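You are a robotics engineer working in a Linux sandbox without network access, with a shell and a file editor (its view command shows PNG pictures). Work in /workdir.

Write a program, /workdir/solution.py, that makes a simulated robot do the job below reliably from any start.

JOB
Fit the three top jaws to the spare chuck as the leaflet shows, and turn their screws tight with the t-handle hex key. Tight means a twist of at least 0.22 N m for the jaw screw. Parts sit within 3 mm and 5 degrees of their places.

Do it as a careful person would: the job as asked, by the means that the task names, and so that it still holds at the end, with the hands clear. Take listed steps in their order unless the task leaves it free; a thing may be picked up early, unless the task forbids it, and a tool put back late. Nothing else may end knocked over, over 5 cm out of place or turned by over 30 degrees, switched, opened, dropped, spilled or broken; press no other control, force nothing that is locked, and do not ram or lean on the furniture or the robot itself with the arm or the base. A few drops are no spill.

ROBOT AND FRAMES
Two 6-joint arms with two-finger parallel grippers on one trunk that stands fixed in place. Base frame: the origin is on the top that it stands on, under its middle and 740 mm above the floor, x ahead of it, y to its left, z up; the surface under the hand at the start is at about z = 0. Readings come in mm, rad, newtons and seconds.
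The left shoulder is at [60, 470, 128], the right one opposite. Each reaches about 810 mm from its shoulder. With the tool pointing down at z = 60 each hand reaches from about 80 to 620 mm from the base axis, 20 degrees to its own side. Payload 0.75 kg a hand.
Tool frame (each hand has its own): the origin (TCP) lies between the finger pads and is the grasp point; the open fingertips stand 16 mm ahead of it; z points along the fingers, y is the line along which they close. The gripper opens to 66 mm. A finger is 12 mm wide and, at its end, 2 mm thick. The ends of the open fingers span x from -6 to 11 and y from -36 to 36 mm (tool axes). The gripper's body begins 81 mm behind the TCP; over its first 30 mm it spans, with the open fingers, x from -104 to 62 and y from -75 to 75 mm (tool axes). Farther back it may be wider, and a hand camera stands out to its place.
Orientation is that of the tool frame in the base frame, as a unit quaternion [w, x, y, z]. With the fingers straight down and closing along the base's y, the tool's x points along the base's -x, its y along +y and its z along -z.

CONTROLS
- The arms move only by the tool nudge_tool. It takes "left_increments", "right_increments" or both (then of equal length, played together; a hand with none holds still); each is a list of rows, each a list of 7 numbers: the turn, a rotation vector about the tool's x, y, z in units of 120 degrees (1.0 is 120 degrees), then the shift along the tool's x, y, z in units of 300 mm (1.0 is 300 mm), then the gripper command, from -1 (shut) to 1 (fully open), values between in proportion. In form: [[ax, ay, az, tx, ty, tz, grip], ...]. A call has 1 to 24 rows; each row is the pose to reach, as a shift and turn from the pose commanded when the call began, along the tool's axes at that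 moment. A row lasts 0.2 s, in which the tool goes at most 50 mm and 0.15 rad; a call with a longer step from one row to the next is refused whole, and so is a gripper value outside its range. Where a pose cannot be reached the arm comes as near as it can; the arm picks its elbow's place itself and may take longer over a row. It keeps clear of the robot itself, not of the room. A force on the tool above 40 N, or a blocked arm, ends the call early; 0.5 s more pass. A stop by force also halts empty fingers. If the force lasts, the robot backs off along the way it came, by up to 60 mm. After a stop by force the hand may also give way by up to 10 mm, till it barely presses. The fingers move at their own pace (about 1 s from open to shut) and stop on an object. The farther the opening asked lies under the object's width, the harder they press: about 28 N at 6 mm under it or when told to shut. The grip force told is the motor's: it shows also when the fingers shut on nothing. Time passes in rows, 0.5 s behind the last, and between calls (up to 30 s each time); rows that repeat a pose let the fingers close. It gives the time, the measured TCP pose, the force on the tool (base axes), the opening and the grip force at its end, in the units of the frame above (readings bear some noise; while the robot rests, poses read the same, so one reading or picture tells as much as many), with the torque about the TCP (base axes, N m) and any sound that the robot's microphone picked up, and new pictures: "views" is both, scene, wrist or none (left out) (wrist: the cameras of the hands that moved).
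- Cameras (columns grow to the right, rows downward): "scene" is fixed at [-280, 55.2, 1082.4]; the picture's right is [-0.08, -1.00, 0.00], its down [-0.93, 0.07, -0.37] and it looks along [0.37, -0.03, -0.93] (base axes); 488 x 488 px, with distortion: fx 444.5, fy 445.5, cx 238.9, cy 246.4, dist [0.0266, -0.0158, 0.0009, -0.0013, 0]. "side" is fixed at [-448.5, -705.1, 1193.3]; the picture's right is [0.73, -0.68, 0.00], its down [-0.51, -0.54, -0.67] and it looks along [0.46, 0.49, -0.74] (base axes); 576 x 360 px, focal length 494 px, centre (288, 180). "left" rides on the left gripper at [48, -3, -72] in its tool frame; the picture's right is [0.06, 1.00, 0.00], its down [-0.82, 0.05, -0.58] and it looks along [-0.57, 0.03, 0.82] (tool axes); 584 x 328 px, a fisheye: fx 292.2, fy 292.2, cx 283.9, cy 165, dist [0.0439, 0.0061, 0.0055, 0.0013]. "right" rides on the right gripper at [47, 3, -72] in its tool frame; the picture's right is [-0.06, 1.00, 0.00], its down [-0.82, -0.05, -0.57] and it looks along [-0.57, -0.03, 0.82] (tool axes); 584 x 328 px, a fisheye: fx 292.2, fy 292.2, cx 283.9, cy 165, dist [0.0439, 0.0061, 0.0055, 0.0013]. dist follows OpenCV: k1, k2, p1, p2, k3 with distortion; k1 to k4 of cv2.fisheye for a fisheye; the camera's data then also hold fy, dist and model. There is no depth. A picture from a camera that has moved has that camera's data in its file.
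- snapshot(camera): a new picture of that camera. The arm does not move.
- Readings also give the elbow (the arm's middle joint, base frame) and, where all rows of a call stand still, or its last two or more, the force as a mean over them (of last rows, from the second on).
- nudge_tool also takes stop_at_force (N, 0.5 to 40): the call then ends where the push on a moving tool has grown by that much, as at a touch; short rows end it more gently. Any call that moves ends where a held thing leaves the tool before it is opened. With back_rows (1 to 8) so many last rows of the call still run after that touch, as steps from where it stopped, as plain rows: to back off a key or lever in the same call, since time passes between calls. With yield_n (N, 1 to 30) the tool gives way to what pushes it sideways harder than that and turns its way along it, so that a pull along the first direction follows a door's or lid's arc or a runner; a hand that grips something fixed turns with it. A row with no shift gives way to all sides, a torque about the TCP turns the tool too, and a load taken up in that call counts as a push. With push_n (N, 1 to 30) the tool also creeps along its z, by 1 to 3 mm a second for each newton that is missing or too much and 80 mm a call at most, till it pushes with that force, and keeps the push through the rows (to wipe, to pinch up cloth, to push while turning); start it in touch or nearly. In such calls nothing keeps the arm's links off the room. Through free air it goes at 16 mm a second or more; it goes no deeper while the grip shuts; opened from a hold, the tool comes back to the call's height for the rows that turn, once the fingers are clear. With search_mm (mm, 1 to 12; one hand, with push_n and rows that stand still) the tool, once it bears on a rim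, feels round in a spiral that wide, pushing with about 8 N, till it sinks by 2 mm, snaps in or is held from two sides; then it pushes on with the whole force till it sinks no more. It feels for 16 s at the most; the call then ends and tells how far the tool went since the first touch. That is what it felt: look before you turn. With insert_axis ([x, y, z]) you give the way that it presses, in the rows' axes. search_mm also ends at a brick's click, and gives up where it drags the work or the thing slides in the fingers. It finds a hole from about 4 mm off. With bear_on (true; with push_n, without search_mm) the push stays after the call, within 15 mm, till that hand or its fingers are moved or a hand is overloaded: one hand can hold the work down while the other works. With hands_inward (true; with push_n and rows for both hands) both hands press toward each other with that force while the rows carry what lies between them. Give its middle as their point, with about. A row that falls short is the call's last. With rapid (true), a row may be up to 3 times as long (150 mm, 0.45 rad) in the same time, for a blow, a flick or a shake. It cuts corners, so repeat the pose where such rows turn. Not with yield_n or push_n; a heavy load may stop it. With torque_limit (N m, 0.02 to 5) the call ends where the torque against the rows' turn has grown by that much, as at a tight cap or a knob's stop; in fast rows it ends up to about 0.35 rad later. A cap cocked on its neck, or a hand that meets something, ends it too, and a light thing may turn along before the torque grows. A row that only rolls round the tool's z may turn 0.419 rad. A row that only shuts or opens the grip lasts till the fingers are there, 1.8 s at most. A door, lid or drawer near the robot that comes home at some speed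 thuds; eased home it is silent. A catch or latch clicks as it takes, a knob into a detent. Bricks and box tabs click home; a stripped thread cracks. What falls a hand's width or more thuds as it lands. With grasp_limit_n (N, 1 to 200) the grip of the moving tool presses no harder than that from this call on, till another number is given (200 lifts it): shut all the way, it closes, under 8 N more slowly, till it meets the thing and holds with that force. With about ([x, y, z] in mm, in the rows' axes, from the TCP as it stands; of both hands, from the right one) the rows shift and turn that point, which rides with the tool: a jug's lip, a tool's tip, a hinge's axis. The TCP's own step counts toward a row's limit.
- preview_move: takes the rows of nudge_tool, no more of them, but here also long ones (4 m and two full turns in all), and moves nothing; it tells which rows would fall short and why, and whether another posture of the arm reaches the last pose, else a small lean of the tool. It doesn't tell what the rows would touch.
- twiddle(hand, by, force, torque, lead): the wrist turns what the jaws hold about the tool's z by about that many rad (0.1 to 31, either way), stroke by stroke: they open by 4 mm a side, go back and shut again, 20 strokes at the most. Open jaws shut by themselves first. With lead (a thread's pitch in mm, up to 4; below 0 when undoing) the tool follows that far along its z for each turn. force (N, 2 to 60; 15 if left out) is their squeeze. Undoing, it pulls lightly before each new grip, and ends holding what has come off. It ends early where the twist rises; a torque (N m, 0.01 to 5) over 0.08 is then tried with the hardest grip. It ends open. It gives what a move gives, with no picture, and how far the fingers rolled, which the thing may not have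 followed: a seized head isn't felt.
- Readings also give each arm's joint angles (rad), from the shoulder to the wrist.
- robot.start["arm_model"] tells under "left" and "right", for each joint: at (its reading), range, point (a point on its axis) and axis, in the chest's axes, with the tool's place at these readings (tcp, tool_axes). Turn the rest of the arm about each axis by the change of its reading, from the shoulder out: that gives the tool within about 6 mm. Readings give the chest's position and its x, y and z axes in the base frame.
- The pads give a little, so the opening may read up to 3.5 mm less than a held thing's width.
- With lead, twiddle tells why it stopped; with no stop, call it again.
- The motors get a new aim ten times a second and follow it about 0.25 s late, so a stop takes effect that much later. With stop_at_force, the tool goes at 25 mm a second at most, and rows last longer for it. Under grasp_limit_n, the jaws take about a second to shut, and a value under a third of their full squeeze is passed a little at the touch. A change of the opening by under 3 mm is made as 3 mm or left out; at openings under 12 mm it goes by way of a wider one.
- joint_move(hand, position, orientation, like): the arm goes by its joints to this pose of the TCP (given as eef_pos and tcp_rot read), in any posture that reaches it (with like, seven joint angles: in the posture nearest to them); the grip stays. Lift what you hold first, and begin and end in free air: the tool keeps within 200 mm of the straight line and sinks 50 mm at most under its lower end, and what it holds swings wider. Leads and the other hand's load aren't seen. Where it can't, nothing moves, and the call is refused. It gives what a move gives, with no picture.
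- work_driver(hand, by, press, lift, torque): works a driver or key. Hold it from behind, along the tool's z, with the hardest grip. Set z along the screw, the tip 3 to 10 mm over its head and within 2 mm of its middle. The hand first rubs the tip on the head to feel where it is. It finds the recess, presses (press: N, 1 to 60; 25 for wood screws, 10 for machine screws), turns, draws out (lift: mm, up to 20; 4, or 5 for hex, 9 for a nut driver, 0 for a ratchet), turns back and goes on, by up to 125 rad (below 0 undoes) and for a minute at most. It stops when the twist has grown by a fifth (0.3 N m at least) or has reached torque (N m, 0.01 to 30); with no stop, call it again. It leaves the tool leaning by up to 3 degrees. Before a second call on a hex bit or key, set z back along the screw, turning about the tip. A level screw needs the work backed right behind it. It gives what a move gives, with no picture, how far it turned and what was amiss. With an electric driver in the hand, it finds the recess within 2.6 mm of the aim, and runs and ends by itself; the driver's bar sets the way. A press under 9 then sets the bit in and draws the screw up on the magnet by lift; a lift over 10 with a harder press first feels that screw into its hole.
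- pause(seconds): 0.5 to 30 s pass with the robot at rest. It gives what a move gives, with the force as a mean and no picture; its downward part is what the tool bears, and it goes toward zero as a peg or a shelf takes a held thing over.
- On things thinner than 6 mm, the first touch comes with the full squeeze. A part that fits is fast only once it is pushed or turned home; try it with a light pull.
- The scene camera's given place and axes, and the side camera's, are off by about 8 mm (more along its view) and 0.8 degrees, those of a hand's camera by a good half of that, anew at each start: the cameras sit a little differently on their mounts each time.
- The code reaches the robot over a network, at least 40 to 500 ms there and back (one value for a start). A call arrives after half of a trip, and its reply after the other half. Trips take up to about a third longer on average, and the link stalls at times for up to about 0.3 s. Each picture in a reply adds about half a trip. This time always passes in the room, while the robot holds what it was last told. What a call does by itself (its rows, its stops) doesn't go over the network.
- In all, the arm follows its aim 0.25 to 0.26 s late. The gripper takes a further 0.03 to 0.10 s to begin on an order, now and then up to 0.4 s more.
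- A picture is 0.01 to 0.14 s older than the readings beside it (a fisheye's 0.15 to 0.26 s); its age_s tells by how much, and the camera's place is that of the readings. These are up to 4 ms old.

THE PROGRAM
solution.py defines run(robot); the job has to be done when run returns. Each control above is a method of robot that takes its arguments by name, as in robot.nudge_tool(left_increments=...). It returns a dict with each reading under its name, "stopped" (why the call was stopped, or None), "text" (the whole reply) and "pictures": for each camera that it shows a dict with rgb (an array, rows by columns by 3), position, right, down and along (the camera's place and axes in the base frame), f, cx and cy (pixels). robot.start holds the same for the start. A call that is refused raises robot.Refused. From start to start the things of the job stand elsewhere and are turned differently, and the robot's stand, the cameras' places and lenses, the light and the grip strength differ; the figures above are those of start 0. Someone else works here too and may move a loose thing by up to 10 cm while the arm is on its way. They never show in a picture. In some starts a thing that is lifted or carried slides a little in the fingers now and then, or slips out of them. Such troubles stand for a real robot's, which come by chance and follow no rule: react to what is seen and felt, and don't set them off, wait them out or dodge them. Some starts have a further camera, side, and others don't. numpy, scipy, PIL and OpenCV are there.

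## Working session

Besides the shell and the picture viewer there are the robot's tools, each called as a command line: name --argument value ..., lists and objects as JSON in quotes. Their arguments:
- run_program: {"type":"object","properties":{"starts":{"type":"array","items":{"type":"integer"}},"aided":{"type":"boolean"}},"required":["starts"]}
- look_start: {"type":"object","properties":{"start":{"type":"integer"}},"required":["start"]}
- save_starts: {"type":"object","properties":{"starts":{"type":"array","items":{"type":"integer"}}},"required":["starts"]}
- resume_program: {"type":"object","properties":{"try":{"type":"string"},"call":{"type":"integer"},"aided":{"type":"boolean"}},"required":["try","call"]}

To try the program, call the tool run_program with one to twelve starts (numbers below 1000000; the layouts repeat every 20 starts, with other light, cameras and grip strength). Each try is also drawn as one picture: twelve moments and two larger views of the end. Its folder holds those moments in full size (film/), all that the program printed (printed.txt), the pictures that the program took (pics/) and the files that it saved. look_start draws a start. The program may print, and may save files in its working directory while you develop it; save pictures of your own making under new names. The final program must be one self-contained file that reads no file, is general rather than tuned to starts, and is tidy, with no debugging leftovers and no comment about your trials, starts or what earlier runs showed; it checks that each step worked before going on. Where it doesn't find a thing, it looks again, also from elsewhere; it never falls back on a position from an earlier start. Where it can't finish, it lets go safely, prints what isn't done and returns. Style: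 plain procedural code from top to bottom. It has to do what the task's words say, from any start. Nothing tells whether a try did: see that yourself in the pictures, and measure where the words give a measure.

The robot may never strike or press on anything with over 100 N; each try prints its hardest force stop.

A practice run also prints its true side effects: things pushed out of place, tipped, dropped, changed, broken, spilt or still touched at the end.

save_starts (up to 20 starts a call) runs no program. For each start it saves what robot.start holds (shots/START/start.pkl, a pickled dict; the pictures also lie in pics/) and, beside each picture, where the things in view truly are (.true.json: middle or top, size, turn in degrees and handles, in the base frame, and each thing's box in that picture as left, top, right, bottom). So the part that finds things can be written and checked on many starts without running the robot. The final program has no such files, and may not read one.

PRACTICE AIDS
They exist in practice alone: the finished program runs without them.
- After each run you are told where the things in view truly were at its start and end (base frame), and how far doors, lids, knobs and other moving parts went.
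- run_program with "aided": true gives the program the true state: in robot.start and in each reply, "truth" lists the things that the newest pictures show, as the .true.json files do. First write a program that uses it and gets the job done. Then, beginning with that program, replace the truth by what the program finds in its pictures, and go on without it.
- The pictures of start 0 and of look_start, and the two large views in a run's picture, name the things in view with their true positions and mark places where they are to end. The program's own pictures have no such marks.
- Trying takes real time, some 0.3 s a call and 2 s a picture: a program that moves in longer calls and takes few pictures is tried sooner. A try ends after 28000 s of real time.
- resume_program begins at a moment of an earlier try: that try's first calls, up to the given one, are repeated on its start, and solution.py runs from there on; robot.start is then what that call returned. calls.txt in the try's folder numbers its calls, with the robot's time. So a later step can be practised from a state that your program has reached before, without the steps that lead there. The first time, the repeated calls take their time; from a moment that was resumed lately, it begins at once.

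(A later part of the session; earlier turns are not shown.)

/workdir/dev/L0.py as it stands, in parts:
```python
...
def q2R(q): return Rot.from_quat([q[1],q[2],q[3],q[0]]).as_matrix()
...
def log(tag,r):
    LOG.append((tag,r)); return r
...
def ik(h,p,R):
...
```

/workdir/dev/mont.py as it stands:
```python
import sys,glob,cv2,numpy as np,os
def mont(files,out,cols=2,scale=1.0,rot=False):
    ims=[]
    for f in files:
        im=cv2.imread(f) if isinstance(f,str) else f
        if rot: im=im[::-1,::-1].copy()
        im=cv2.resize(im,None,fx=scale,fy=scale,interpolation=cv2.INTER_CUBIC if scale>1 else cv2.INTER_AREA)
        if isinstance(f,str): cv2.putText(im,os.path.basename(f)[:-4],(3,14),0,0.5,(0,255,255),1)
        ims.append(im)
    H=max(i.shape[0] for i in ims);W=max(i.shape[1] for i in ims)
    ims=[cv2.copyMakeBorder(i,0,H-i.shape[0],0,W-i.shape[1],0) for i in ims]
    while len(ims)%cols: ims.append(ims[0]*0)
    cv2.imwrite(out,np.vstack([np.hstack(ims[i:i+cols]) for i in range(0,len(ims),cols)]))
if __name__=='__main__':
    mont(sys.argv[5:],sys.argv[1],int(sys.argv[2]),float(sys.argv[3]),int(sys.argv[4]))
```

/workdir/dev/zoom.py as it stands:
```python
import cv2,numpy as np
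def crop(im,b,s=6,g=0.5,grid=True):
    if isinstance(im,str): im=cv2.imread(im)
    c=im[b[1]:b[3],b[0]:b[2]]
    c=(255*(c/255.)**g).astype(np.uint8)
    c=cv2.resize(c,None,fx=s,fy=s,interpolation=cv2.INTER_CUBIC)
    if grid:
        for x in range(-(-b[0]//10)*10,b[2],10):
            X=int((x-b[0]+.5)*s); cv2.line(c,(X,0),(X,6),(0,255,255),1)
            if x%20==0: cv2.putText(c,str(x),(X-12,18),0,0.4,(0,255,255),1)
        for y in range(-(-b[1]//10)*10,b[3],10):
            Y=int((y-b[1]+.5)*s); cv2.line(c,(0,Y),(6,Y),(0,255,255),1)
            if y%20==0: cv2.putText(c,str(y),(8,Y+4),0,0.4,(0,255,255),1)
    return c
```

```bash
cd /workdir; python3 -c "import matplotlib" ; python3 - <<'EOF'
import sys;sys.path.insert(0,'dev')
from L0 import *
np.set_printoptions(precision=2,suppress=True,linewidth=200)
Lg=pickle.load(open('runs/005_start8/log.pkl','rb'))
prev=None
n=0
for tag,r in Lg:
    if 'j' in r or (tag=='pause' and n<240):
        h,p,R=r['cmd']; qc=ik(h,p,R); qm=ik(h,r[h+'_eef_pos'],q2R(r[h+'_tcp_rot']))
        if 'j' in r: j=r['j']; n+=1
        if j in (0,1,2) or n%2==0: print(tag[0],j,'%.2f %.2f'%(np.degrees(qc[j]),np.degrees(qm[j])),np.degrees(qc-qm),r['left_contact_force'])
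EOF
```

```text
g 0 -78.08 -77.93 [-0.15 -0.3  -0.66  0.21  0.21 -0.11] [-1.2, 8.2, -1.6]
g 0 -77.98 -77.93 [-0.05 -0.35 -0.63  0.21  0.23 -0.1 ] [-1.9, 6.9, -1.4]
g 0 -77.88 -77.93 [ 0.05 -0.38 -0.57  0.21  0.21 -0.11] [-1.5, 5.3, -1.1]
g 0 -77.78 -77.92 [ 0.14 -0.42 -0.5   0.21  0.17 -0.12] [-0.7, 5.5, -1.4]
g 0 -77.68 -77.75 [ 0.07 -0.34 -0.63  0.19  0.23 -0.12] [-2.1, 6.7, -0.8]
p 0 -77.68 -77.74 [ 0.06 -0.37 -0.58  0.18  0.21 -0.13] [-1.3, 6.1, -2.5]
g 0 -77.58 -77.61 [ 0.03 -0.41 -0.44  0.17  0.1  -0.11] [-1.5, 1.4, 0.1]
g 0 -77.48 -77.58 [ 0.1  -0.42 -0.46  0.16  0.15 -0.14] [-1.1, 5.2, -0.8]
g 0 -77.38 -77.49 [ 0.11 -0.39 -0.52  0.16  0.18 -0.07] [-0.4, 2.3, 0.0]
g 0 -77.28 -77.42 [ 0.14 -0.46 -0.39  0.14  0.11 -0.15] [-0.9, 2.7, 0.5]
g 0 -77.18 -77.27 [ 0.09 -0.53 -0.31  0.18  0.01 -0.13] [-1.5, 4.3, -0.6]
p 0 -77.18 -77.26 [ 0.08 -0.53 -0.3   0.18  0.   -0.14] [-0.4, 4.1, -0.9]
g 0 -77.28 -77.24 [-0.04 -0.57 -0.25  0.2  -0.01  0.01] [-0.7, 3.6, -0.6]
g 0 -77.38 -77.24 [-0.14 -0.54 -0.3   0.2   0.01  0.01] [0.7, 0.5, 1.0]
g 0 -77.48 -77.24 [-0.24 -0.54 -0.32  0.2   0.03  0.01] [-0.6, 3.9, -0.1]
g 0 -77.58 -77.29 [-0.29 -0.57 -0.27  0.21  0.01  0.06] [-0.4, 4.2, -1.0]
g 0 -77.68 -77.40 [-0.28 -0.57 -0.3   0.21  0.04 -0.07] [-1.2, 3.2, -2.0]
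p 0 -77.68 -77.41 [-0.26 -0.59 -0.27  0.21  0.02 -0.06] [-0.4, 3.0, -1.0]
g 0 -77.78 -77.51 [-0.27 -0.56 -0.32  0.23  0.05 -0.04] [-1.0, 3.5, 0.1]
g 0 -77.88 -77.61 [-0.27 -0.62 -0.23  0.23  0.01 -0.1 ] [-1.4, 3.2, -0.5]
g 0 -77.98 -77.69 [-0.29 -0.6  -0.29  0.25  0.05 -0.02] [-0.7, 3.6, -1.0]
g 0 -78.08 -77.79 [-0.29 -0.63 -0.24  0.28  0.03  0.08] [-0.2, 3.6, -0.7]
g 0 -78.18 -78.12 [-0.06 -0.73 -0.09 -0.1  -0.03  0.03] [0.7, -2.6, 1.6]
p 0 -78.18 -78.13 [-0.05 -0.7  -0.2  -0.09  0.05  0.04] [1.1, -1.9, 1.1]
g 0 -78.28 -78.14 [-0.14 -0.69 -0.24 -0.09  0.09  0.06] [0.5, -1.5, 1.6]
g 0 -78.38 -78.27 [-0.11 -0.63 -0.37 -0.08  0.15  0.03] [-0.1, 0.6, 0.8]
g 0 -78.48 -78.34 [-0.14 -0.67 -0.31 -0.06  0.13  0.1 ] [0.2, -1.7, 1.3]
g 0 -78.58 -78.35 [-0.23 -0.64 -0.41 -0.05  0.19  0.11] [0.1, -1.6, 1.2]
g 0 -78.68 -78.58 [-0.1  -0.79 -0.16 -0.06 -0.08  0.09] [-0.3, 4.9, -1.1]
p 0 -78.68 -78.62 [-0.06 -0.79 -0.16 -0.06 -0.07  0.04] [-1.2, 5.7, -1.4]
g 0 -78.78 -78.62 [-0.16 -0.82 -0.09 -0.06 -0.1   0.04] [0.0, 4.2, -1.6]
g 0 -78.88 -78.70 [-0.18 -0.79 -0.17 -0.05 -0.08  0.05] [0.6, 1.8, -0.9]
g 0 -78.98 -78.81 [-0.17 -0.71 -0.29 -0.09  0.07  0.07] [-0.2, 2.8, -0.1]
g 0 -79.08 -78.83 [-0.25 -0.76 -0.24 -0.01  0.14 -0.05] [0.4, -2.4, 1.4]
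g 0 -79.18 -78.91 [-0.27 -0.85 -0.18  0.05  0.07 -0.13] [0.1, -0.9, 0.8]
p 0 -79.18 -78.93 [-0.25 -0.84 -0.23  0.06  0.11 -0.11] [1.0, -2.1, 1.8]
g 0 -79.08 -78.91 [-0.17 -0.91 -0.16  0.13 -0.   -0.04] [0.2, -0.7, 1.2]
g 0 -78.98 -78.91 [-0.07 -0.91 -0.18  0.13  0.02 -0.04] [0.3, 1.0, 0.9]
g 0 -78.88 -78.99 [ 0.11 -0.86 -0.27 -0.05  0.11 -0.23] [-1.5, 0.2, -0.2]
g 0 -78.78 -78.93 [ 0.15 -0.85 -0.27 -0.07  0.18  0.12] [0.6, -2.4, 0.9]
g 0 -78.68 -78.80 [ 0.12 -0.73 -0.47  0.05  0.23  0.01] [-0.3, 1.2, 0.7]
p 0 -78.68 -78.78 [ 0.11 -0.73 -0.48  0.05  0.24 -0.  ] [-0.4, 0.4, -0.4]
g 0 -78.58 -78.76 [ 0.18 -0.72 -0.53  0.05  0.27 -0.03] [0.1, -3.6, 2.0]
g 0 -78.48 -78.65 [ 0.17 -0.74 -0.52  0.02  0.3  -0.14] [0.5, -1.0, 0.7]
g 0 -78.38 -78.63 [ 0.25 -0.9  -0.32 -0.17  0.13 -0.03] [-0.5, 1.8, -0.8]
g 0 -78.28 -78.57 [ 0.29 -0.86 -0.37 -0.17  0.15 -0.  ] [-0.9, 2.9, -1.4]
g 0 -78.18 -78.32 [ 0.14 -0.86 -0.35  0.12  0.06  0.03] [-0.2, 3.9, -1.2]
p 0 -78.18 -78.32 [ 0.14 -0.86 -0.33  0.12  0.04  0.03] [-0.2, 3.0, -0.8]
g 1 33.06 33.63 [ 0.11 -0.57 -0.51  0.11  0.19  0.01] [0.4, -3.7, 2.5]
g 1 33.31 33.68 [ 0.06 -0.37 -0.42  0.1   0.15 -0.05] [1.0, -3.0, 1.0]
g 1 33.56 33.80 [ 0.05 -0.24 -0.4   0.1   0.24 -0.06] [0.7, -1.1, 2.0]
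g 1 33.81 34.11 [ 0.05 -0.3  -0.6   0.07  0.17  0.03] [-1.3, 6.8, -2.2]
g 1 34.06 34.14 [ 0.04 -0.08 -0.57  0.07  0.17  0.03] [0.7, -1.3, 2.0]
p 1 34.06 34.14 [ 0.04 -0.08 -0.62  0.07  0.23  0.03] [0.1, -0.7, 2.4]
g 1 34.31 34.23 [ 0.06  0.09 -0.74 -0.03  0.38 -0.04] [0.5, -2.6, 2.4]
g 1 34.56 34.60 [ 0.01 -0.04 -0.86  0.11  0.41 -0.06] [-0.4, 4.5, -0.8]
g 1 34.81 34.79 [ 0.04  0.02 -0.71  0.09  0.3  -0.03] [-1.1, 3.2, 0.8]
g 1 35.06 35.26 [ 0.02 -0.19 -0.95  0.11  0.31 -0.03] [-2.0, 8.5, -2.3]
g 1 35.31 35.28 [ 0.03  0.03 -0.9   0.11  0.29 -0.03] [-0.4, 2.5, 1.5]
p 1 35.31 35.28 [ 0.03  0.03 -0.94  0.11  0.32 -0.02] [-0.5, 2.1, 0.8]
g 1 35.06 35.31 [ 0.03 -0.24 -0.84  0.11  0.25 -0.03] [-2.1, 8.0, -2.4]
g 1 34.81 35.34 [ 0.02 -0.52 -0.79  0.11  0.23 -0.04] [0.1, -1.8, 1.5]
g 1 34.56 35.37 [ 0.06 -0.8  -0.68  0.04  0.26 -0.09] [-1.9, 3.2, -0.7]
g 1 34.31 35.46 [ 0.04 -1.14 -0.41  0.07 -0.18 -0.04] [-0.5, 5.7, -1.1]
g 1 34.06 35.32 [ 0.1  -1.25 -0.59 -0.01  0.21 -0.06] [1.4, -5.8, 0.4]
p 1 34.06 35.32 [ 0.11 -1.25 -0.61 -0.01  0.24 -0.05] [1.3, -6.1, 1.3]
g 1 33.81 35.29 [ 0.11 -1.47 -0.66 -0.01  0.25 -0.05] [0.5, -2.7, -1.1]
g 1 33.56 35.29 [ 0.1  -1.73 -0.61 -0.01  0.21 -0.06] [-0.1, -2.5, 0.0]
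g 1 33.31 35.30 [ 0.08 -1.99 -0.59  0.01 -0.05 -0.09] [0.0, 1.6, -1.9]
g 1 33.06 35.36 [ 0.07 -2.29 -0.46  0.01 -0.13 -0.1 ] [0.8, -4.4, 0.4]
g 1 32.81 35.33 [ 0.07 -2.51 -0.45  0.01 -0.16 -0.1 ] [0.3, 0.6, -2.5]
p 1 32.81 35.23 [ 0.06 -2.42 -0.45  0.04 -0.1  -0.11] [-1.3, 1.3, -2.6]
g 1 32.56 35.14 [ 0.09 -2.58 -0.36  0.03 -0.02  0.  ] [0.8, -8.4, -0.4]
g 1 32.31 35.12 [ 0.08 -2.81 -0.34  0.03 -0.06 -0.01] [0.6, -1.7, -2.5]
g 1 32.06 34.66 [ 0.04 -2.59 -0.38  0.11 -0.01 -0.05] [0.9, -9.2, 0.8]
g 1 31.81 34.57 [ 0.02 -2.76 -0.39  0.17 -0.18 -0.07] [0.9, -6.1, -0.4]
g 1 31.56 34.01 [ 0.03 -2.45 -0.6   0.15  0.15 -0.06] [1.5, -8.0, 0.3]
p 1 31.56 33.95 [ 0.09 -2.39 -0.66  0.01  0.19 -0.02] [2.1, -7.3, 0.0]
g 1 31.31 33.94 [ 0.05 -2.63 -0.59 -0.01  0.1  -0.06] [0.6, -0.5, -1.9]
g 1 31.06 33.45 [ 0.08 -2.39 -0.54 -0.05  0.07  0.02] [0.8, -7.5, 1.2]
g 1 30.81 33.40 [ 0.03 -2.59 -0.32  0.03 -0.13 -0.03] [1.3, -4.4, -0.7]
g 1 30.56 32.94 [ 0.01 -2.38 -0.57  0.03  0.08 -0.05] [1.5, -8.2, 0.9]
g 1 30.31 32.92 [ 0.01 -2.6  -0.58  0.03  0.06 -0.05] [0.5, -3.2, -1.4]
p 1 30.31 32.93 [ 0.03 -2.62 -0.51  0.04  0.01 -0.03] [0.3, -3.3, -1.4]
g 1 30.56 32.91 [ 0.03 -2.34 -0.5   0.04 -0.03 -0.03] [1.9, -9.1, 1.7]
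g 1 30.81 32.84 [ 0.   -2.03 -0.96  0.03  0.36 -0.04] [1.5, -8.7, 1.6]
g 1 31.06 32.80 [-0.03 -1.74 -0.99  0.19  0.32 -0.05] [-0.4, 0.2, -1.5]
g 1 31.31 32.78 [ 0.01 -1.46 -0.93  0.1   0.17 -0.03] [1.2, -5.2, 1.9]
g 1 31.56 32.75 [ 0.03 -1.18 -0.98  0.04  0.29 -0.02] [0.5, -5.0, 0.7]
p 1 31.56 32.75 [ 0.03 -1.18 -0.98  0.04  0.29 -0.02] [1.3, -4.3, 1.7]
g 1 31.81 32.70 [ 0.02 -0.88 -1.07  0.04  0.33 -0.02] [0.0, 3.4, -3.0]
g 1 32.06 32.78 [-0.   -0.72 -0.92  0.09  0.17 -0.04] [0.7, -1.8, 0.4]
g 1 32.31 32.76 [-0.04 -0.45 -1.06  0.12  0.45 -0.06] [0.7, -3.3, 1.8]
g 1 32.56 32.74 [-0.03 -0.18 -1.15  0.09  0.35 -0.06] [-0.2, 4.0, -0.5]
g 1 32.81 32.77 [-0.03  0.05 -1.12  0.09  0.35 -0.06] [-1.2, 1.5, 0.7]
p 1 32.81 32.77 [-0.03  0.05 -1.14  0.09  0.37 -0.06] [-1.0, 1.9, 0.2]
g 2 56.40 57.38 [-0.03  0.05 -0.98  0.09  0.41 -0.05] [-0.2, 1.6, 0.3]
g 2 56.60 57.56 [-0.06  0.04 -0.95  0.15  0.5  -0.07] [1.5, -2.8, 1.5]
g 2 56.80 57.55 [ 0.    0.01 -0.74 -0.19  0.43 -0.05] [0.4, -0.9, 0.9]
g 2 57.00 57.60 [-0.02  0.01 -0.59 -0.14  0.39 -0.07] [0.2, -0.4, 0.8]
g 2 57.20 57.57 [-0.04 -0.05 -0.36 -0.08  0.32 -0.09] [-0.1, 0.6, 1.1]
p 2 57.20 57.62 [-0.01 -0.06 -0.41 -0.17  0.31 -0.07] [0.5, -0.2, 1.0]
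g 2 57.40 57.86 [-0.   -0.03 -0.46 -0.2   0.35 -0.05] [-0.1, -0.3, 1.3]
g 2 57.60 58.06 [-0.01 -0.07 -0.45 -0.17  0.33 -0.05] [0.2, 0.7, 0.4]
g 2 57.80 58.55 [-0.04 -0.07 -0.74 -0.12  0.32 -0.06] [0.2, -2.0, 2.6]
g 2 58.00 58.58 [-0.03 -0.1  -0.58  0.05  0.34 -0.03] [0.0, -0.9, 2.6]
g 2 58.20 58.72 [-0.02 -0.11 -0.52  0.07  0.24 -0.1 ] [-0.6, 0.0, 1.6]
p 2 58.20 58.90 [-0.03 -0.04 -0.7   0.07  0.35 -0.1 ] [-0.3, 0.7, 0.1]
g 2 58.00 58.79 [-0.02 -0.15 -0.78  0.03  0.18 -0.1 ] [-1.1, 1.5, 0.4]
g 2 57.80 58.75 [-0.02 -0.2  -0.95  0.04  0.2  -0.09] [0.0, 1.9, -0.4]
g 2 57.60 58.58 [-0.07 -0.16 -0.98  0.1   0.32 -0.06] [0.2, -0.7, 1.9]
g 2 57.40 58.36 [-0.02 -0.23 -0.95  0.06 -0.   -0.11] [-2.3, 7.3, -2.2]
g 2 57.20 58.51 [-0.   -0.12 -1.3   0.04  0.28 -0.09] [-0.4, 0.3, 1.4]
p 2 57.20 58.52 [-0.01 -0.12 -1.31  0.04  0.3  -0.1 ] [-0.3, -0.1, 1.1]
g 2 57.00 58.19 [-0.04 -0.22 -1.18  0.08  0.23 -0.05] [-1.5, 6.9, -2.2]
g 2 56.80 58.13 [-0.04 -0.24 -1.32  0.08  0.2  -0.05] [-0.5, 5.6, -1.8]
g 2 56.60 57.82 [-0.03 -0.28 -1.22  0.05  0.18 -0.05] [-1.0, 6.2, -1.6]
g 2 56.40 57.57 [-0.04 -0.32 -1.17  0.07  0.14 -0.15] [-1.1, 6.5, -2.2]
g 2 56.20 57.39 [-0.04 -0.29 -1.19  0.06  0.17  0.01] [-0.6, 6.7, -1.9]
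p 2 56.20 57.26 [-0.04 -0.34 -1.06  0.06  0.1   0.01] [-1.1, 6.0, -1.3]
g 2 56.00 57.11 [-0.06 -0.35 -1.11  0.08  0.13 -0.09] [-1.7, 6.4, -2.4]
g 2 55.80 56.97 [ 0.01 -0.34 -1.17 -0.03  0.17 -0.05] [-1.7, 6.8, -2.0]
g 2 55.60 56.77 [-0.04 -0.33 -1.17  0.08  0.18 -0.08] [-1.2, 6.6, -2.2]
g 2 55.40 56.43 [-0.04 -0.4  -1.02  0.12  0.06 -0.09] [-1.6, 7.2, -2.0]
g 2 55.20 56.35 [ 0.02 -0.43 -1.15 -0.03  0.04 -0.05] [-0.6, 4.1, -1.8]
p 2 55.20 56.49 [ 0.   -0.32 -1.28 -0.    0.23 -0.06] [-0.8, 2.8, -1.0]
g 2 55.00 56.03 [-0.08 -0.4  -1.03  0.1   0.09 -0.22] [-0.6, 3.3, -1.1]
g 2 54.80 55.99 [-0.07 -0.43 -1.18  0.1   0.07 -0.21] [-0.9, 3.5, -1.2]
g 2 54.60 55.69 [-0.02 -0.38 -1.09  0.03  0.08 -0.1 ] [-0.2, 0.6, 0.9]
g 2 54.40 55.65 [-0.02 -0.4  -1.24  0.03  0.06 -0.1 ] [-1.1, 7.0, -2.0]
g 2 54.20 55.58 [-0.01 -0.44 -1.37  0.13  0.09 -0.08] [-1.5, 4.4, -1.5]
p 2 54.20 55.47 [-0.05 -0.47 -1.27  0.22  0.08 -0.11] [-0.8, 2.9, -1.5]
g 2 54.40 55.40 [-0.06 -0.5  -0.99  0.22  0.04 -0.12] [0.0, 1.4, -0.5]
g 2 54.60 55.58 [-0.01 -0.42 -0.97  0.2   0.38 -0.06] [0.6, -4.3, 2.8]
g 2 54.80 56.01 [ 0.01 -0.4  -1.21 -0.08  0.61 -0.06] [-0.8, 0.1, 0.4]
g 2 55.00 55.98 [-0.02 -0.41 -0.98 -0.09  0.18 -0.03] [-2.3, 6.5, -2.1]
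g 2 55.20 56.09 [ 0.01 -0.41 -0.89 -0.18  0.22 -0.  ] [0.7, -4.1, 2.6]
p 2 55.20 56.20 [ 0.04 -0.37 -1.   -0.19  0.29 -0.13] [0.3, -3.8, 1.7]
g 2 55.40 56.20 [-0.01 -0.4  -0.79 -0.04  0.28 -0.16] [0.1, -2.9, 1.0]
g 2 55.60 56.37 [ 0.01 -0.43 -0.76 -0.13  0.42 -0.14] [0.1, -4.0, 1.5]
g 2 55.80 56.62 [-0.01 -0.51 -0.82 -0.13  0.34 -0.07] [0.2, -4.3, 2.3]
g 2 56.00 56.66 [-0.02 -0.49 -0.66 -0.11  0.1  -0.08] [-0.4, 3.8, -0.7]
g 2 56.20 56.72 [-0.02 -0.47 -0.52 -0.11  0.14 -0.08] [-0.1, -1.1, 0.9]
p 2 56.20 56.81 [-0.01 -0.43 -0.61 -0.1   0.2  -0.07] [0.7, -2.1, 1.1]
g 3 3.76 3.54 [-0.01 -0.45 -0.81  0.21  0.21 -0.02] [-0.5, 1.6, -0.3]
g 3 4.36 4.32 [-0.   -0.56 -0.64  0.04  0.07 -0.04] [-0.5, 1.0, 0.6]
g 3 4.96 4.91 [-0.   -0.5  -0.77  0.05  0.18 -0.11] [1.4, -3.3, 1.6]
g 3 5.56 5.41 [-0.01 -0.51 -0.8   0.15  0.16 -0.03] [0.0, 0.6, -0.3]
g 3 6.16 6.09 [-0.03 -0.54 -0.76  0.06  0.12 -0.06] [-0.6, 3.3, -0.3]
p 3 6.16 6.10 [-0.04 -0.55 -0.76  0.06  0.12 -0.07] [-0.4, 0.4, -0.3]
g 3 5.56 5.77 [-0.02 -0.66 -0.53 -0.22 -0.05 -0.1 ] [-0.2, 0.9, 0.0]
g 3 4.96 5.25 [-0.04 -0.55 -0.77 -0.3   0.14 -0.03] [0.4, -1.5, 0.6]
g 3 4.36 4.58 [-0.06 -0.46 -0.94 -0.22  0.25 -0.04] [0.5, -1.7, 1.4]
g 3 3.76 4.10 [ 0.01 -0.57 -0.84 -0.34  0.15 -0.07] [0.8, -2.4, 1.7]
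g 3 3.16 3.32 [-0.01 -0.59 -0.86 -0.17  0.29 -0.06] [-0.9, 2.8, -0.7]
p 3 3.16 3.32 [-0.01 -0.58 -0.9  -0.16  0.31  0.01] [-0.1, -0.5, 0.9]
g 3 2.56 2.76 [-0.05 -0.58 -0.93 -0.2   0.3  -0.11] [0.7, 0.0, 0.3]
g 3 1.96 2.17 [-0.   -0.58 -0.97 -0.21  0.31 -0.07] [0.9, -2.6, 1.5]
g 3 1.36 1.44 [-0.02 -0.63 -0.92 -0.08  0.23 -0.07] [0.9, -2.5, 2.0]
g 3 0.76 1.02 [ 0.05 -0.66 -0.84 -0.26  0.18 -0.11] [0.0, 0.2, 0.1]
g 3 0.16 0.34 [ 0.01 -0.56 -1.06 -0.19  0.32 -0.06] [-0.3, -3.2, 2.1]
p 3 0.16 0.34 [ 0.02 -0.56 -1.09 -0.18  0.34 -0.05] [-0.1, -3.5, 0.8]
g 3 0.76 0.72 [-0.01 -0.64 -0.95  0.04  0.05  0.03] [-1.1, 3.3, -1.2]
g 3 1.36 1.08 [ 0.01 -0.52 -1.16  0.28  0.46 -0.08] [-0.3, -0.5, 0.2]
g 3 1.96 2.06 [-0.01 -0.61 -1.   -0.1   0.17 -0.15] [0.6, 0.1, -0.2]
g 3 2.56 2.13 [-0.01 -0.67 -0.88  0.42  0.05  0.01] [-1.6, 0.1, 0.1]
g 3 3.16 2.88 [ 0.01 -0.66 -0.87  0.28  0.1  -0.08] [-0.5, 0.4, 0.8]
p 3 3.16 2.88 [-0.01 -0.66 -0.86  0.27  0.1  -0.09] [-1.2, 1.7, -0.4]
g 4 106.25 105.69 [-0.05 -0.7  -0.82  0.09  0.56  0.  ] [-0.4, -2.8, 1.6]
g 4 106.85 106.05 [ 0.   -0.58 -1.06 -0.02  0.8  -0.05] [0.6, -0.5, 0.5]
g 4 107.45 106.67 [-0.03 -0.62 -1.08 -0.01  0.78 -0.09] [0.5, -1.4, 0.2]
g 4 108.05 107.32 [-0.02 -0.65 -1.06  0.01  0.74 -0.1 ] [1.0, -4.8, 2.6]
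g 4 108.65 107.96 [-0.01 -0.68 -0.98 -0.03  0.7  -0.12] [1.1, -2.3, 0.3]
p 4 108.65 107.92 [-0.01 -0.66 -1.04 -0.03  0.74 -0.12] [0.8, -1.9, 0.5]
g 4 108.05 108.06 [-0.03 -0.65 -0.85  0.06 -0.   -0.14] [-1.0, 2.3, -0.3]
g 4 107.45 107.17 [-0.02 -0.65 -0.95 -0.02  0.28 -0.1 ] [0.5, -3.2, 1.2]
g 4 106.85 107.10 [-0.02 -0.71 -0.75  0.11 -0.25 -0.09] [-0.7, 2.0, 0.1]
g 4 106.25 106.01 [-0.06 -0.57 -0.98  0.16  0.25 -0.09] [0.8, -2.5, 1.5]
g 4 105.65 105.31 [-0.06 -0.55 -1.04  0.13  0.35 -0.15] [1.2, -4.3, 0.8]
p 4 105.65 105.51 [-0.04 -0.68 -0.85  0.1   0.14 -0.15] [1.2, -3.6, 0.6]
g 4 105.05 104.61 [-0.03 -0.61 -0.99  0.11  0.44 -0.19] [0.0, -1.8, 1.4]
g 4 104.45 104.67 [-0.02 -0.67 -0.88  0.11 -0.21 -0.18] [-0.6, 3.6, -0.6]
g 4 103.85 103.94 [-0.04 -0.59 -1.01  0.1  -0.09 -0.1 ] [0.1, 2.2, -0.2]
g 4 103.25 103.22 [-0.02 -0.61 -1.04  0.08  0.04 -0.14] [0.5, 0.7, -0.5]
g 4 102.65 102.77 [-0.01 -0.72 -0.86  0.03 -0.12 -0.05] [-1.1, 2.1, -0.6]
p 4 102.65 102.58 [-0.02 -0.61 -1.01  0.07  0.08 -0.05] [0.2, 1.4, -0.7]
g 4 103.25 102.54 [-0.05 -0.63 -1.28  0.09  0.71 -0.07] [0.8, -5.6, 1.0]
g 4 103.85 103.38 [-0.   -0.74 -1.07  0.01  0.47 -0.14] [0.8, -3.3, 1.2]
g 4 104.45 103.79 [-0.04 -0.6  -1.5  -0.21  0.66 -0.03] [-1.0, 3.3, -1.8]
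g 4 105.05 104.32 [-0.04 -0.66 -1.28  0.03  0.73 -0.11] [0.5, -1.4, -0.2]
g 4 105.65 105.03 [-0.01 -0.63 -1.19 -0.01  0.62 -0.11] [0.1, 0.7, -0.9]
p 4 105.65 105.04 [-0.02 -0.64 -1.18 -0.02  0.62 -0.12] [-0.9, 0.6, -1.5]
g 5 12.88 12.57 [-0.01 -0.73 -1.06 -0.07  0.43  0.31] [0.0, -3.6, 0.3]
g 5 13.48 13.25 [-0.04 -0.61 -1.11 -0.05  0.2   0.23] [0.5, 1.8, -0.8]
g 5 14.08 13.67 [-0.03 -0.65 -1.02 -0.11  0.14  0.41] [0.3, 2.2, 0.4]
g 5 14.68 14.38 [-0.02 -0.6  -1.06 -0.07  0.39  0.3 ] [-0.4, 0.6, 0.2]
g 5 15.28 15.14 [-0.04 -0.58 -1.13 -0.06  0.26  0.14] [-1.0, 1.9, -1.4]
p 5 15.28 15.13 [-0.03 -0.6  -1.1  -0.06  0.24  0.15] [-1.6, 1.7, -0.3]
g 5 14.68 14.97 [-0.03 -0.63 -1.03 -0.04  0.2  -0.29] [-0.1, -1.3, 1.0]
g 5 14.08 14.23 [-0.02 -0.64 -0.99 -0.09  0.2  -0.15] [-0.5, 2.0, -1.0]
g 5 13.48 13.91 [-0.03 -0.65 -0.92 -0.11  0.22 -0.43] [-0.1, 2.7, -1.2]
g 5 12.88 13.08 [-0.01 -0.64 -0.95 -0.15  0.26 -0.2 ] [0.3, -3.1, 0.5]
g 5 12.28 12.43 [-0.03 -0.58 -1.07 -0.12  0.39 -0.15] [0.3, -0.2, -0.1]
p 5 12.28 12.42 [-0.01 -0.57 -1.08 -0.12  0.39 -0.14] [0.4, -0.9, -0.2]
g 5 11.68 12.09 [-0.01 -0.69 -0.95 -0.1   0.21 -0.41] [1.8, -3.0, 1.6]
g 5 11.08 11.47 [-0.06 -0.68 -0.98 -0.02  0.22 -0.39] [0.2, -1.2, -0.3]
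g 5 10.48 10.80 [-0.04 -0.58 -1.08 -0.05  0.39 -0.32] [-0.8, 3.7, -1.5]
g 5 9.88 10.32 [-0.04 -0.65 -0.97 -0.08  0.28 -0.44] [0.1, -0.5, 0.0]
g 5 9.28 9.59 [-0.06 -0.57 -1.12 -0.05  0.41 -0.3 ] [0.8, -4.0, 1.8]
p 5 9.28 9.57 [-0.03 -0.65 -0.98 -0.07  0.19 -0.29] [1.1, -3.8, 2.1]
g 5 9.88 9.83 [-0.04 -0.62 -1.05 -0.11  0.24  0.05] [-0.2, 2.5, -1.2]
g 5 10.48 10.33 [-0.04 -0.69 -0.83 -0.12  0.01  0.15] [-1.6, 6.5, -2.7]
g 5 11.08 10.67 [-0.04 -0.72 -0.78 -0.16  0.    0.41] [0.8, -0.3, 0.2]
g 5 11.68 11.34 [-0.   -0.74 -0.76 -0.    0.04  0.34] [0.4, -3.6, 1.4]
g 5 12.28 12.07 [ 0.02 -0.64 -0.76 -0.1  -0.03  0.21] [-0.9, 6.8, -1.8]Traceback (most recent call last):
  File "<string>", line 1, in <module>
    import matplotlib
ModuleNotFoundError: No module named 'matplotlib'
```

```bash
cd /workdir; P=runs/005_start8/pics; python3 dev/mont.py v/a.png 3 1.0 0 $(ls $P/*left.png | tail -27 | head -15); python3 dev/mont.py v/b.png 3 1.0 0 $(ls $P/*left.png | tail -12)
```

```text
(no output)
```

View /workdir/v/a.png

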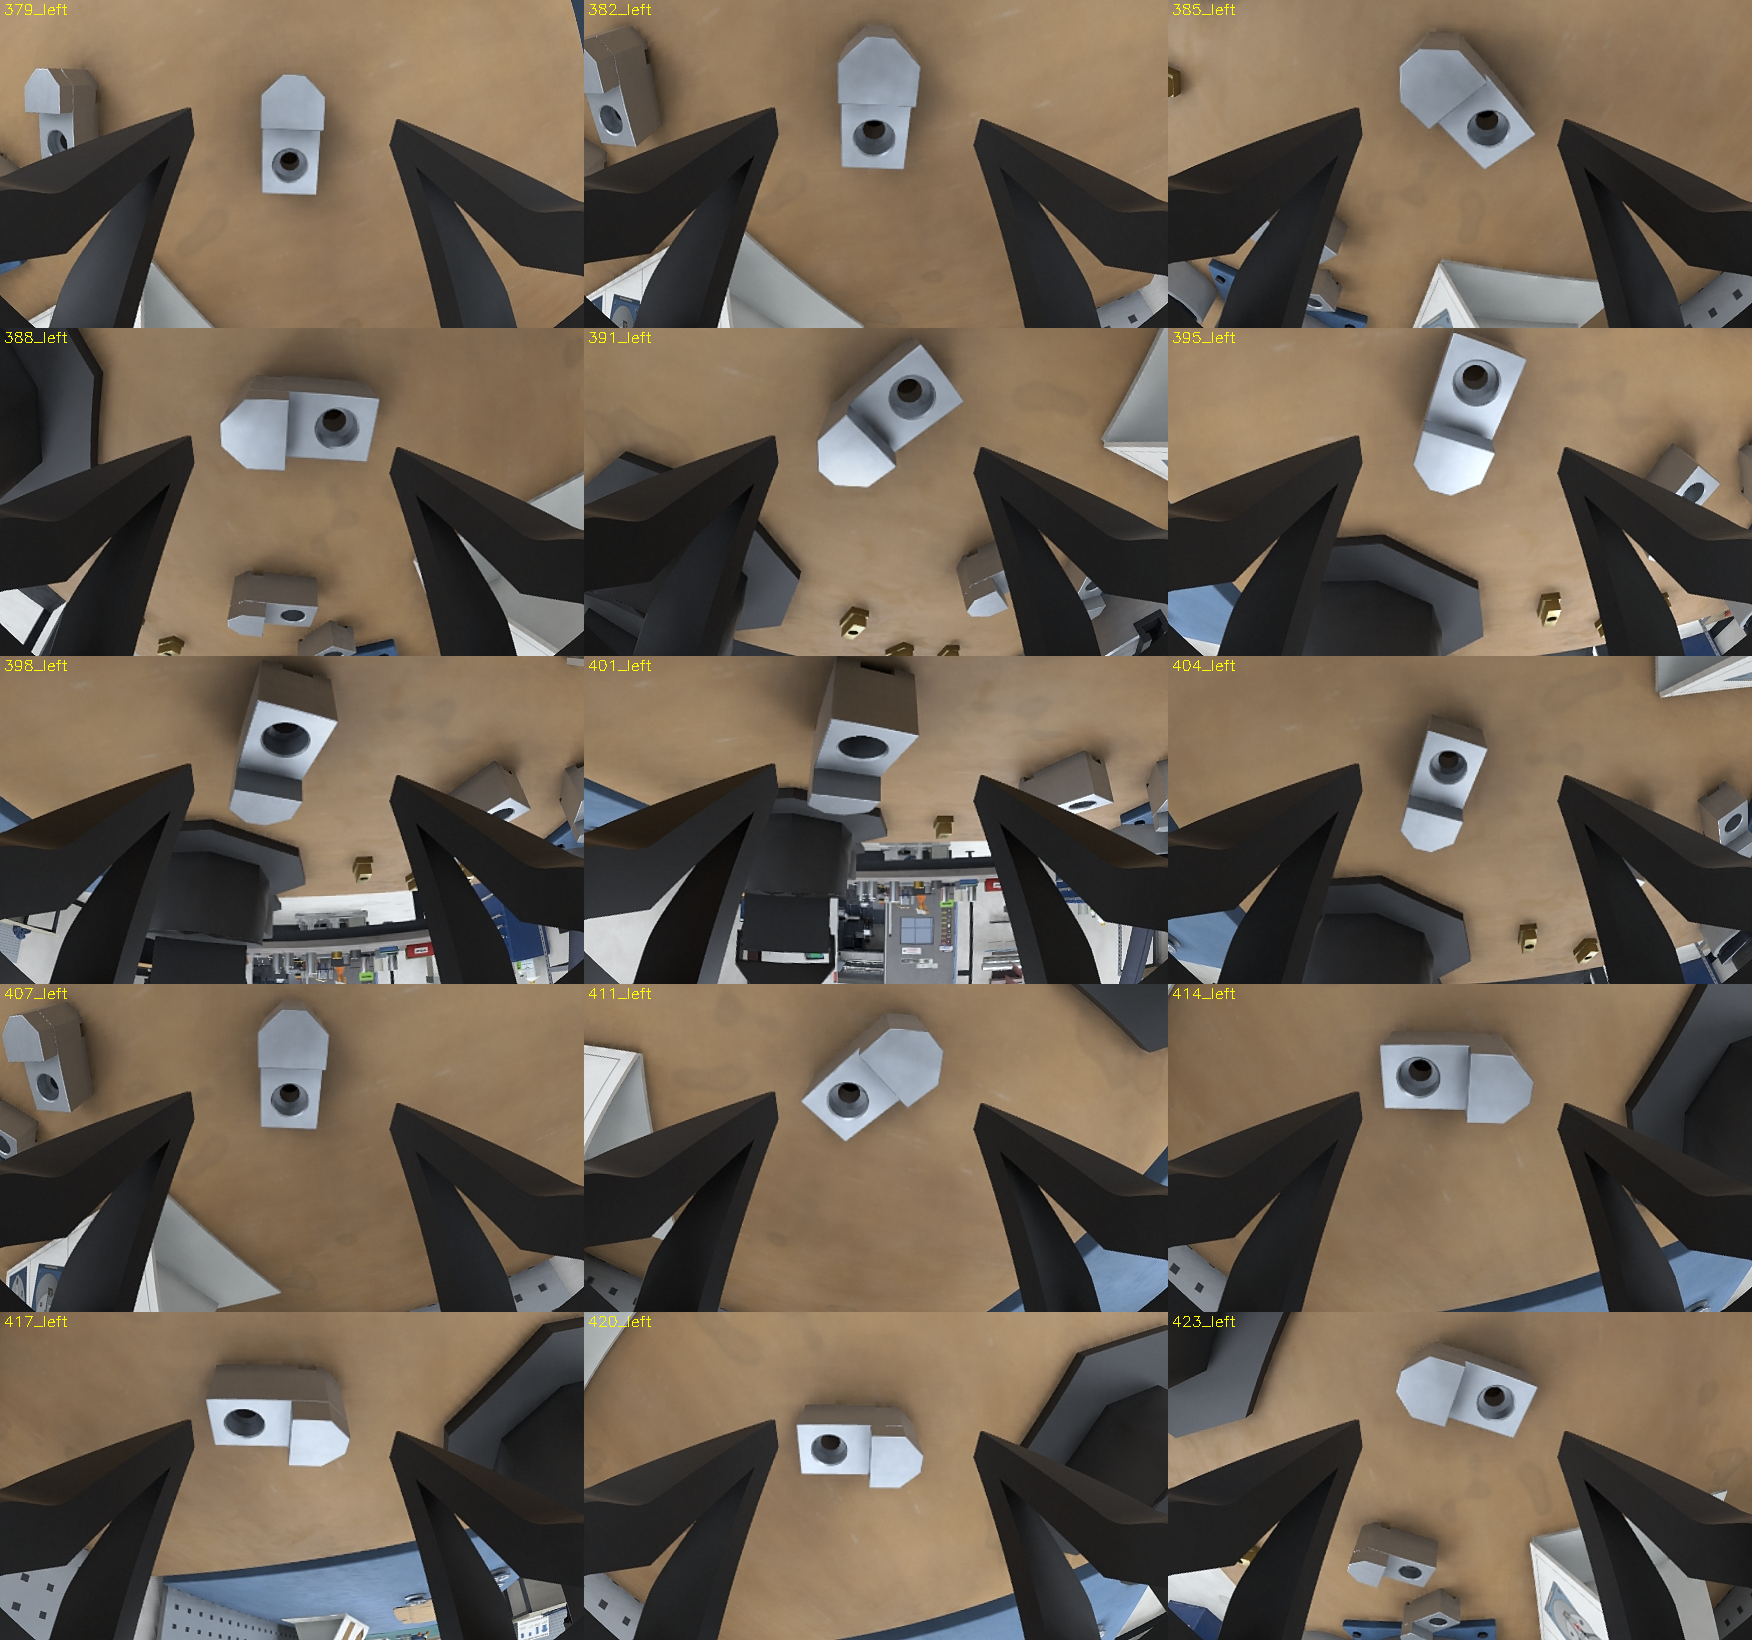

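View /workdir/v/b.png

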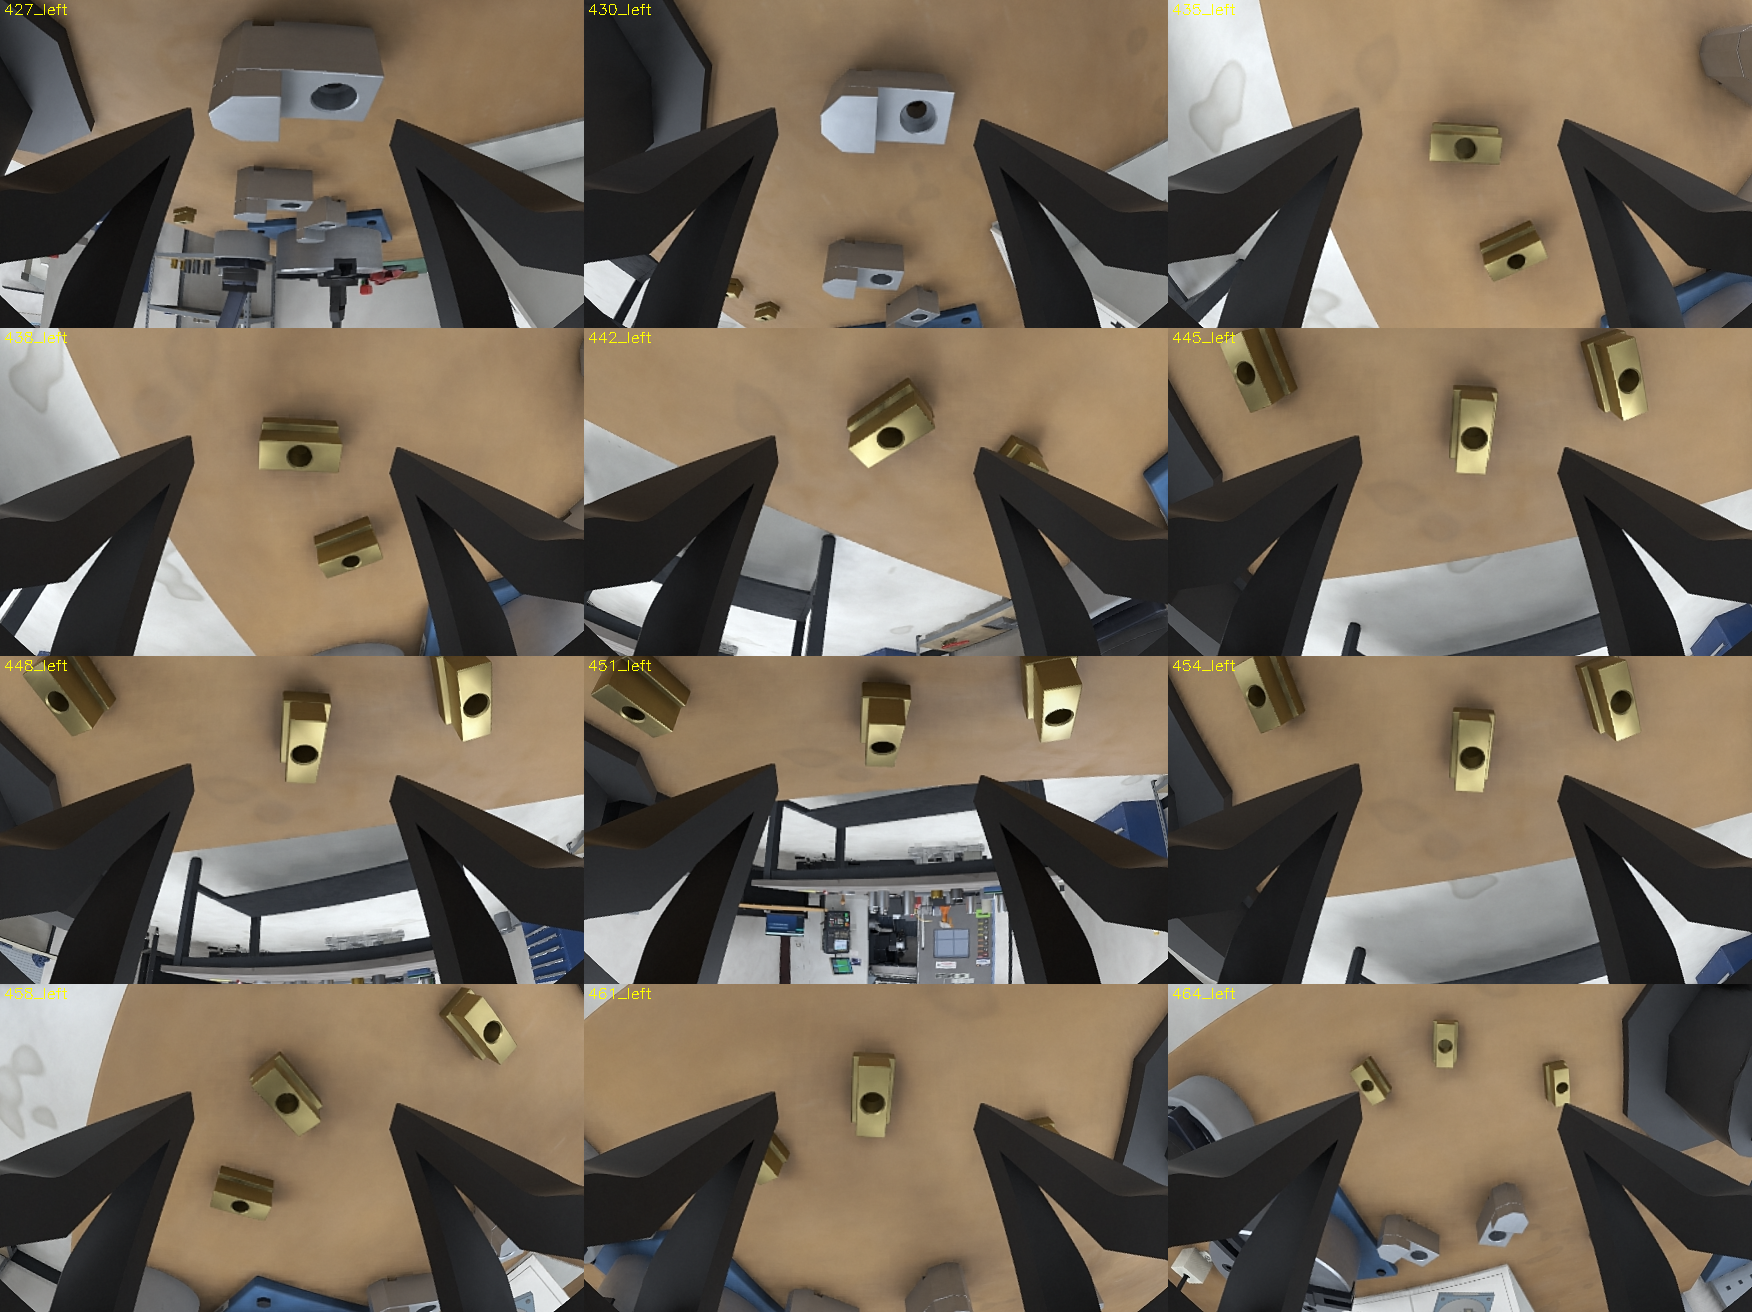

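```bash
cd /workdir; python3 -c "
import sys;sys.path.insert(0,'dev')
from zoom import *
from mont import mont
P='runs/005_start8/pics/'
mont([crop(P+'427_left.png',(195,5,395,155),4,0.8),crop(P+'401_left.png',(190,0,390,160),4,0.8),crop(P+'451_left.png',(260,15,350,120),7,0.7),crop(P+'438_left.png',(245,75,355,160),7,0.7),crop(P+'435_left.png',(60,90,260,328),3,0.4),crop(P+'435_left.png',(360,90,584,328),3,0.4)],'v/a.png',2)
"
```

```text
(no output)
```

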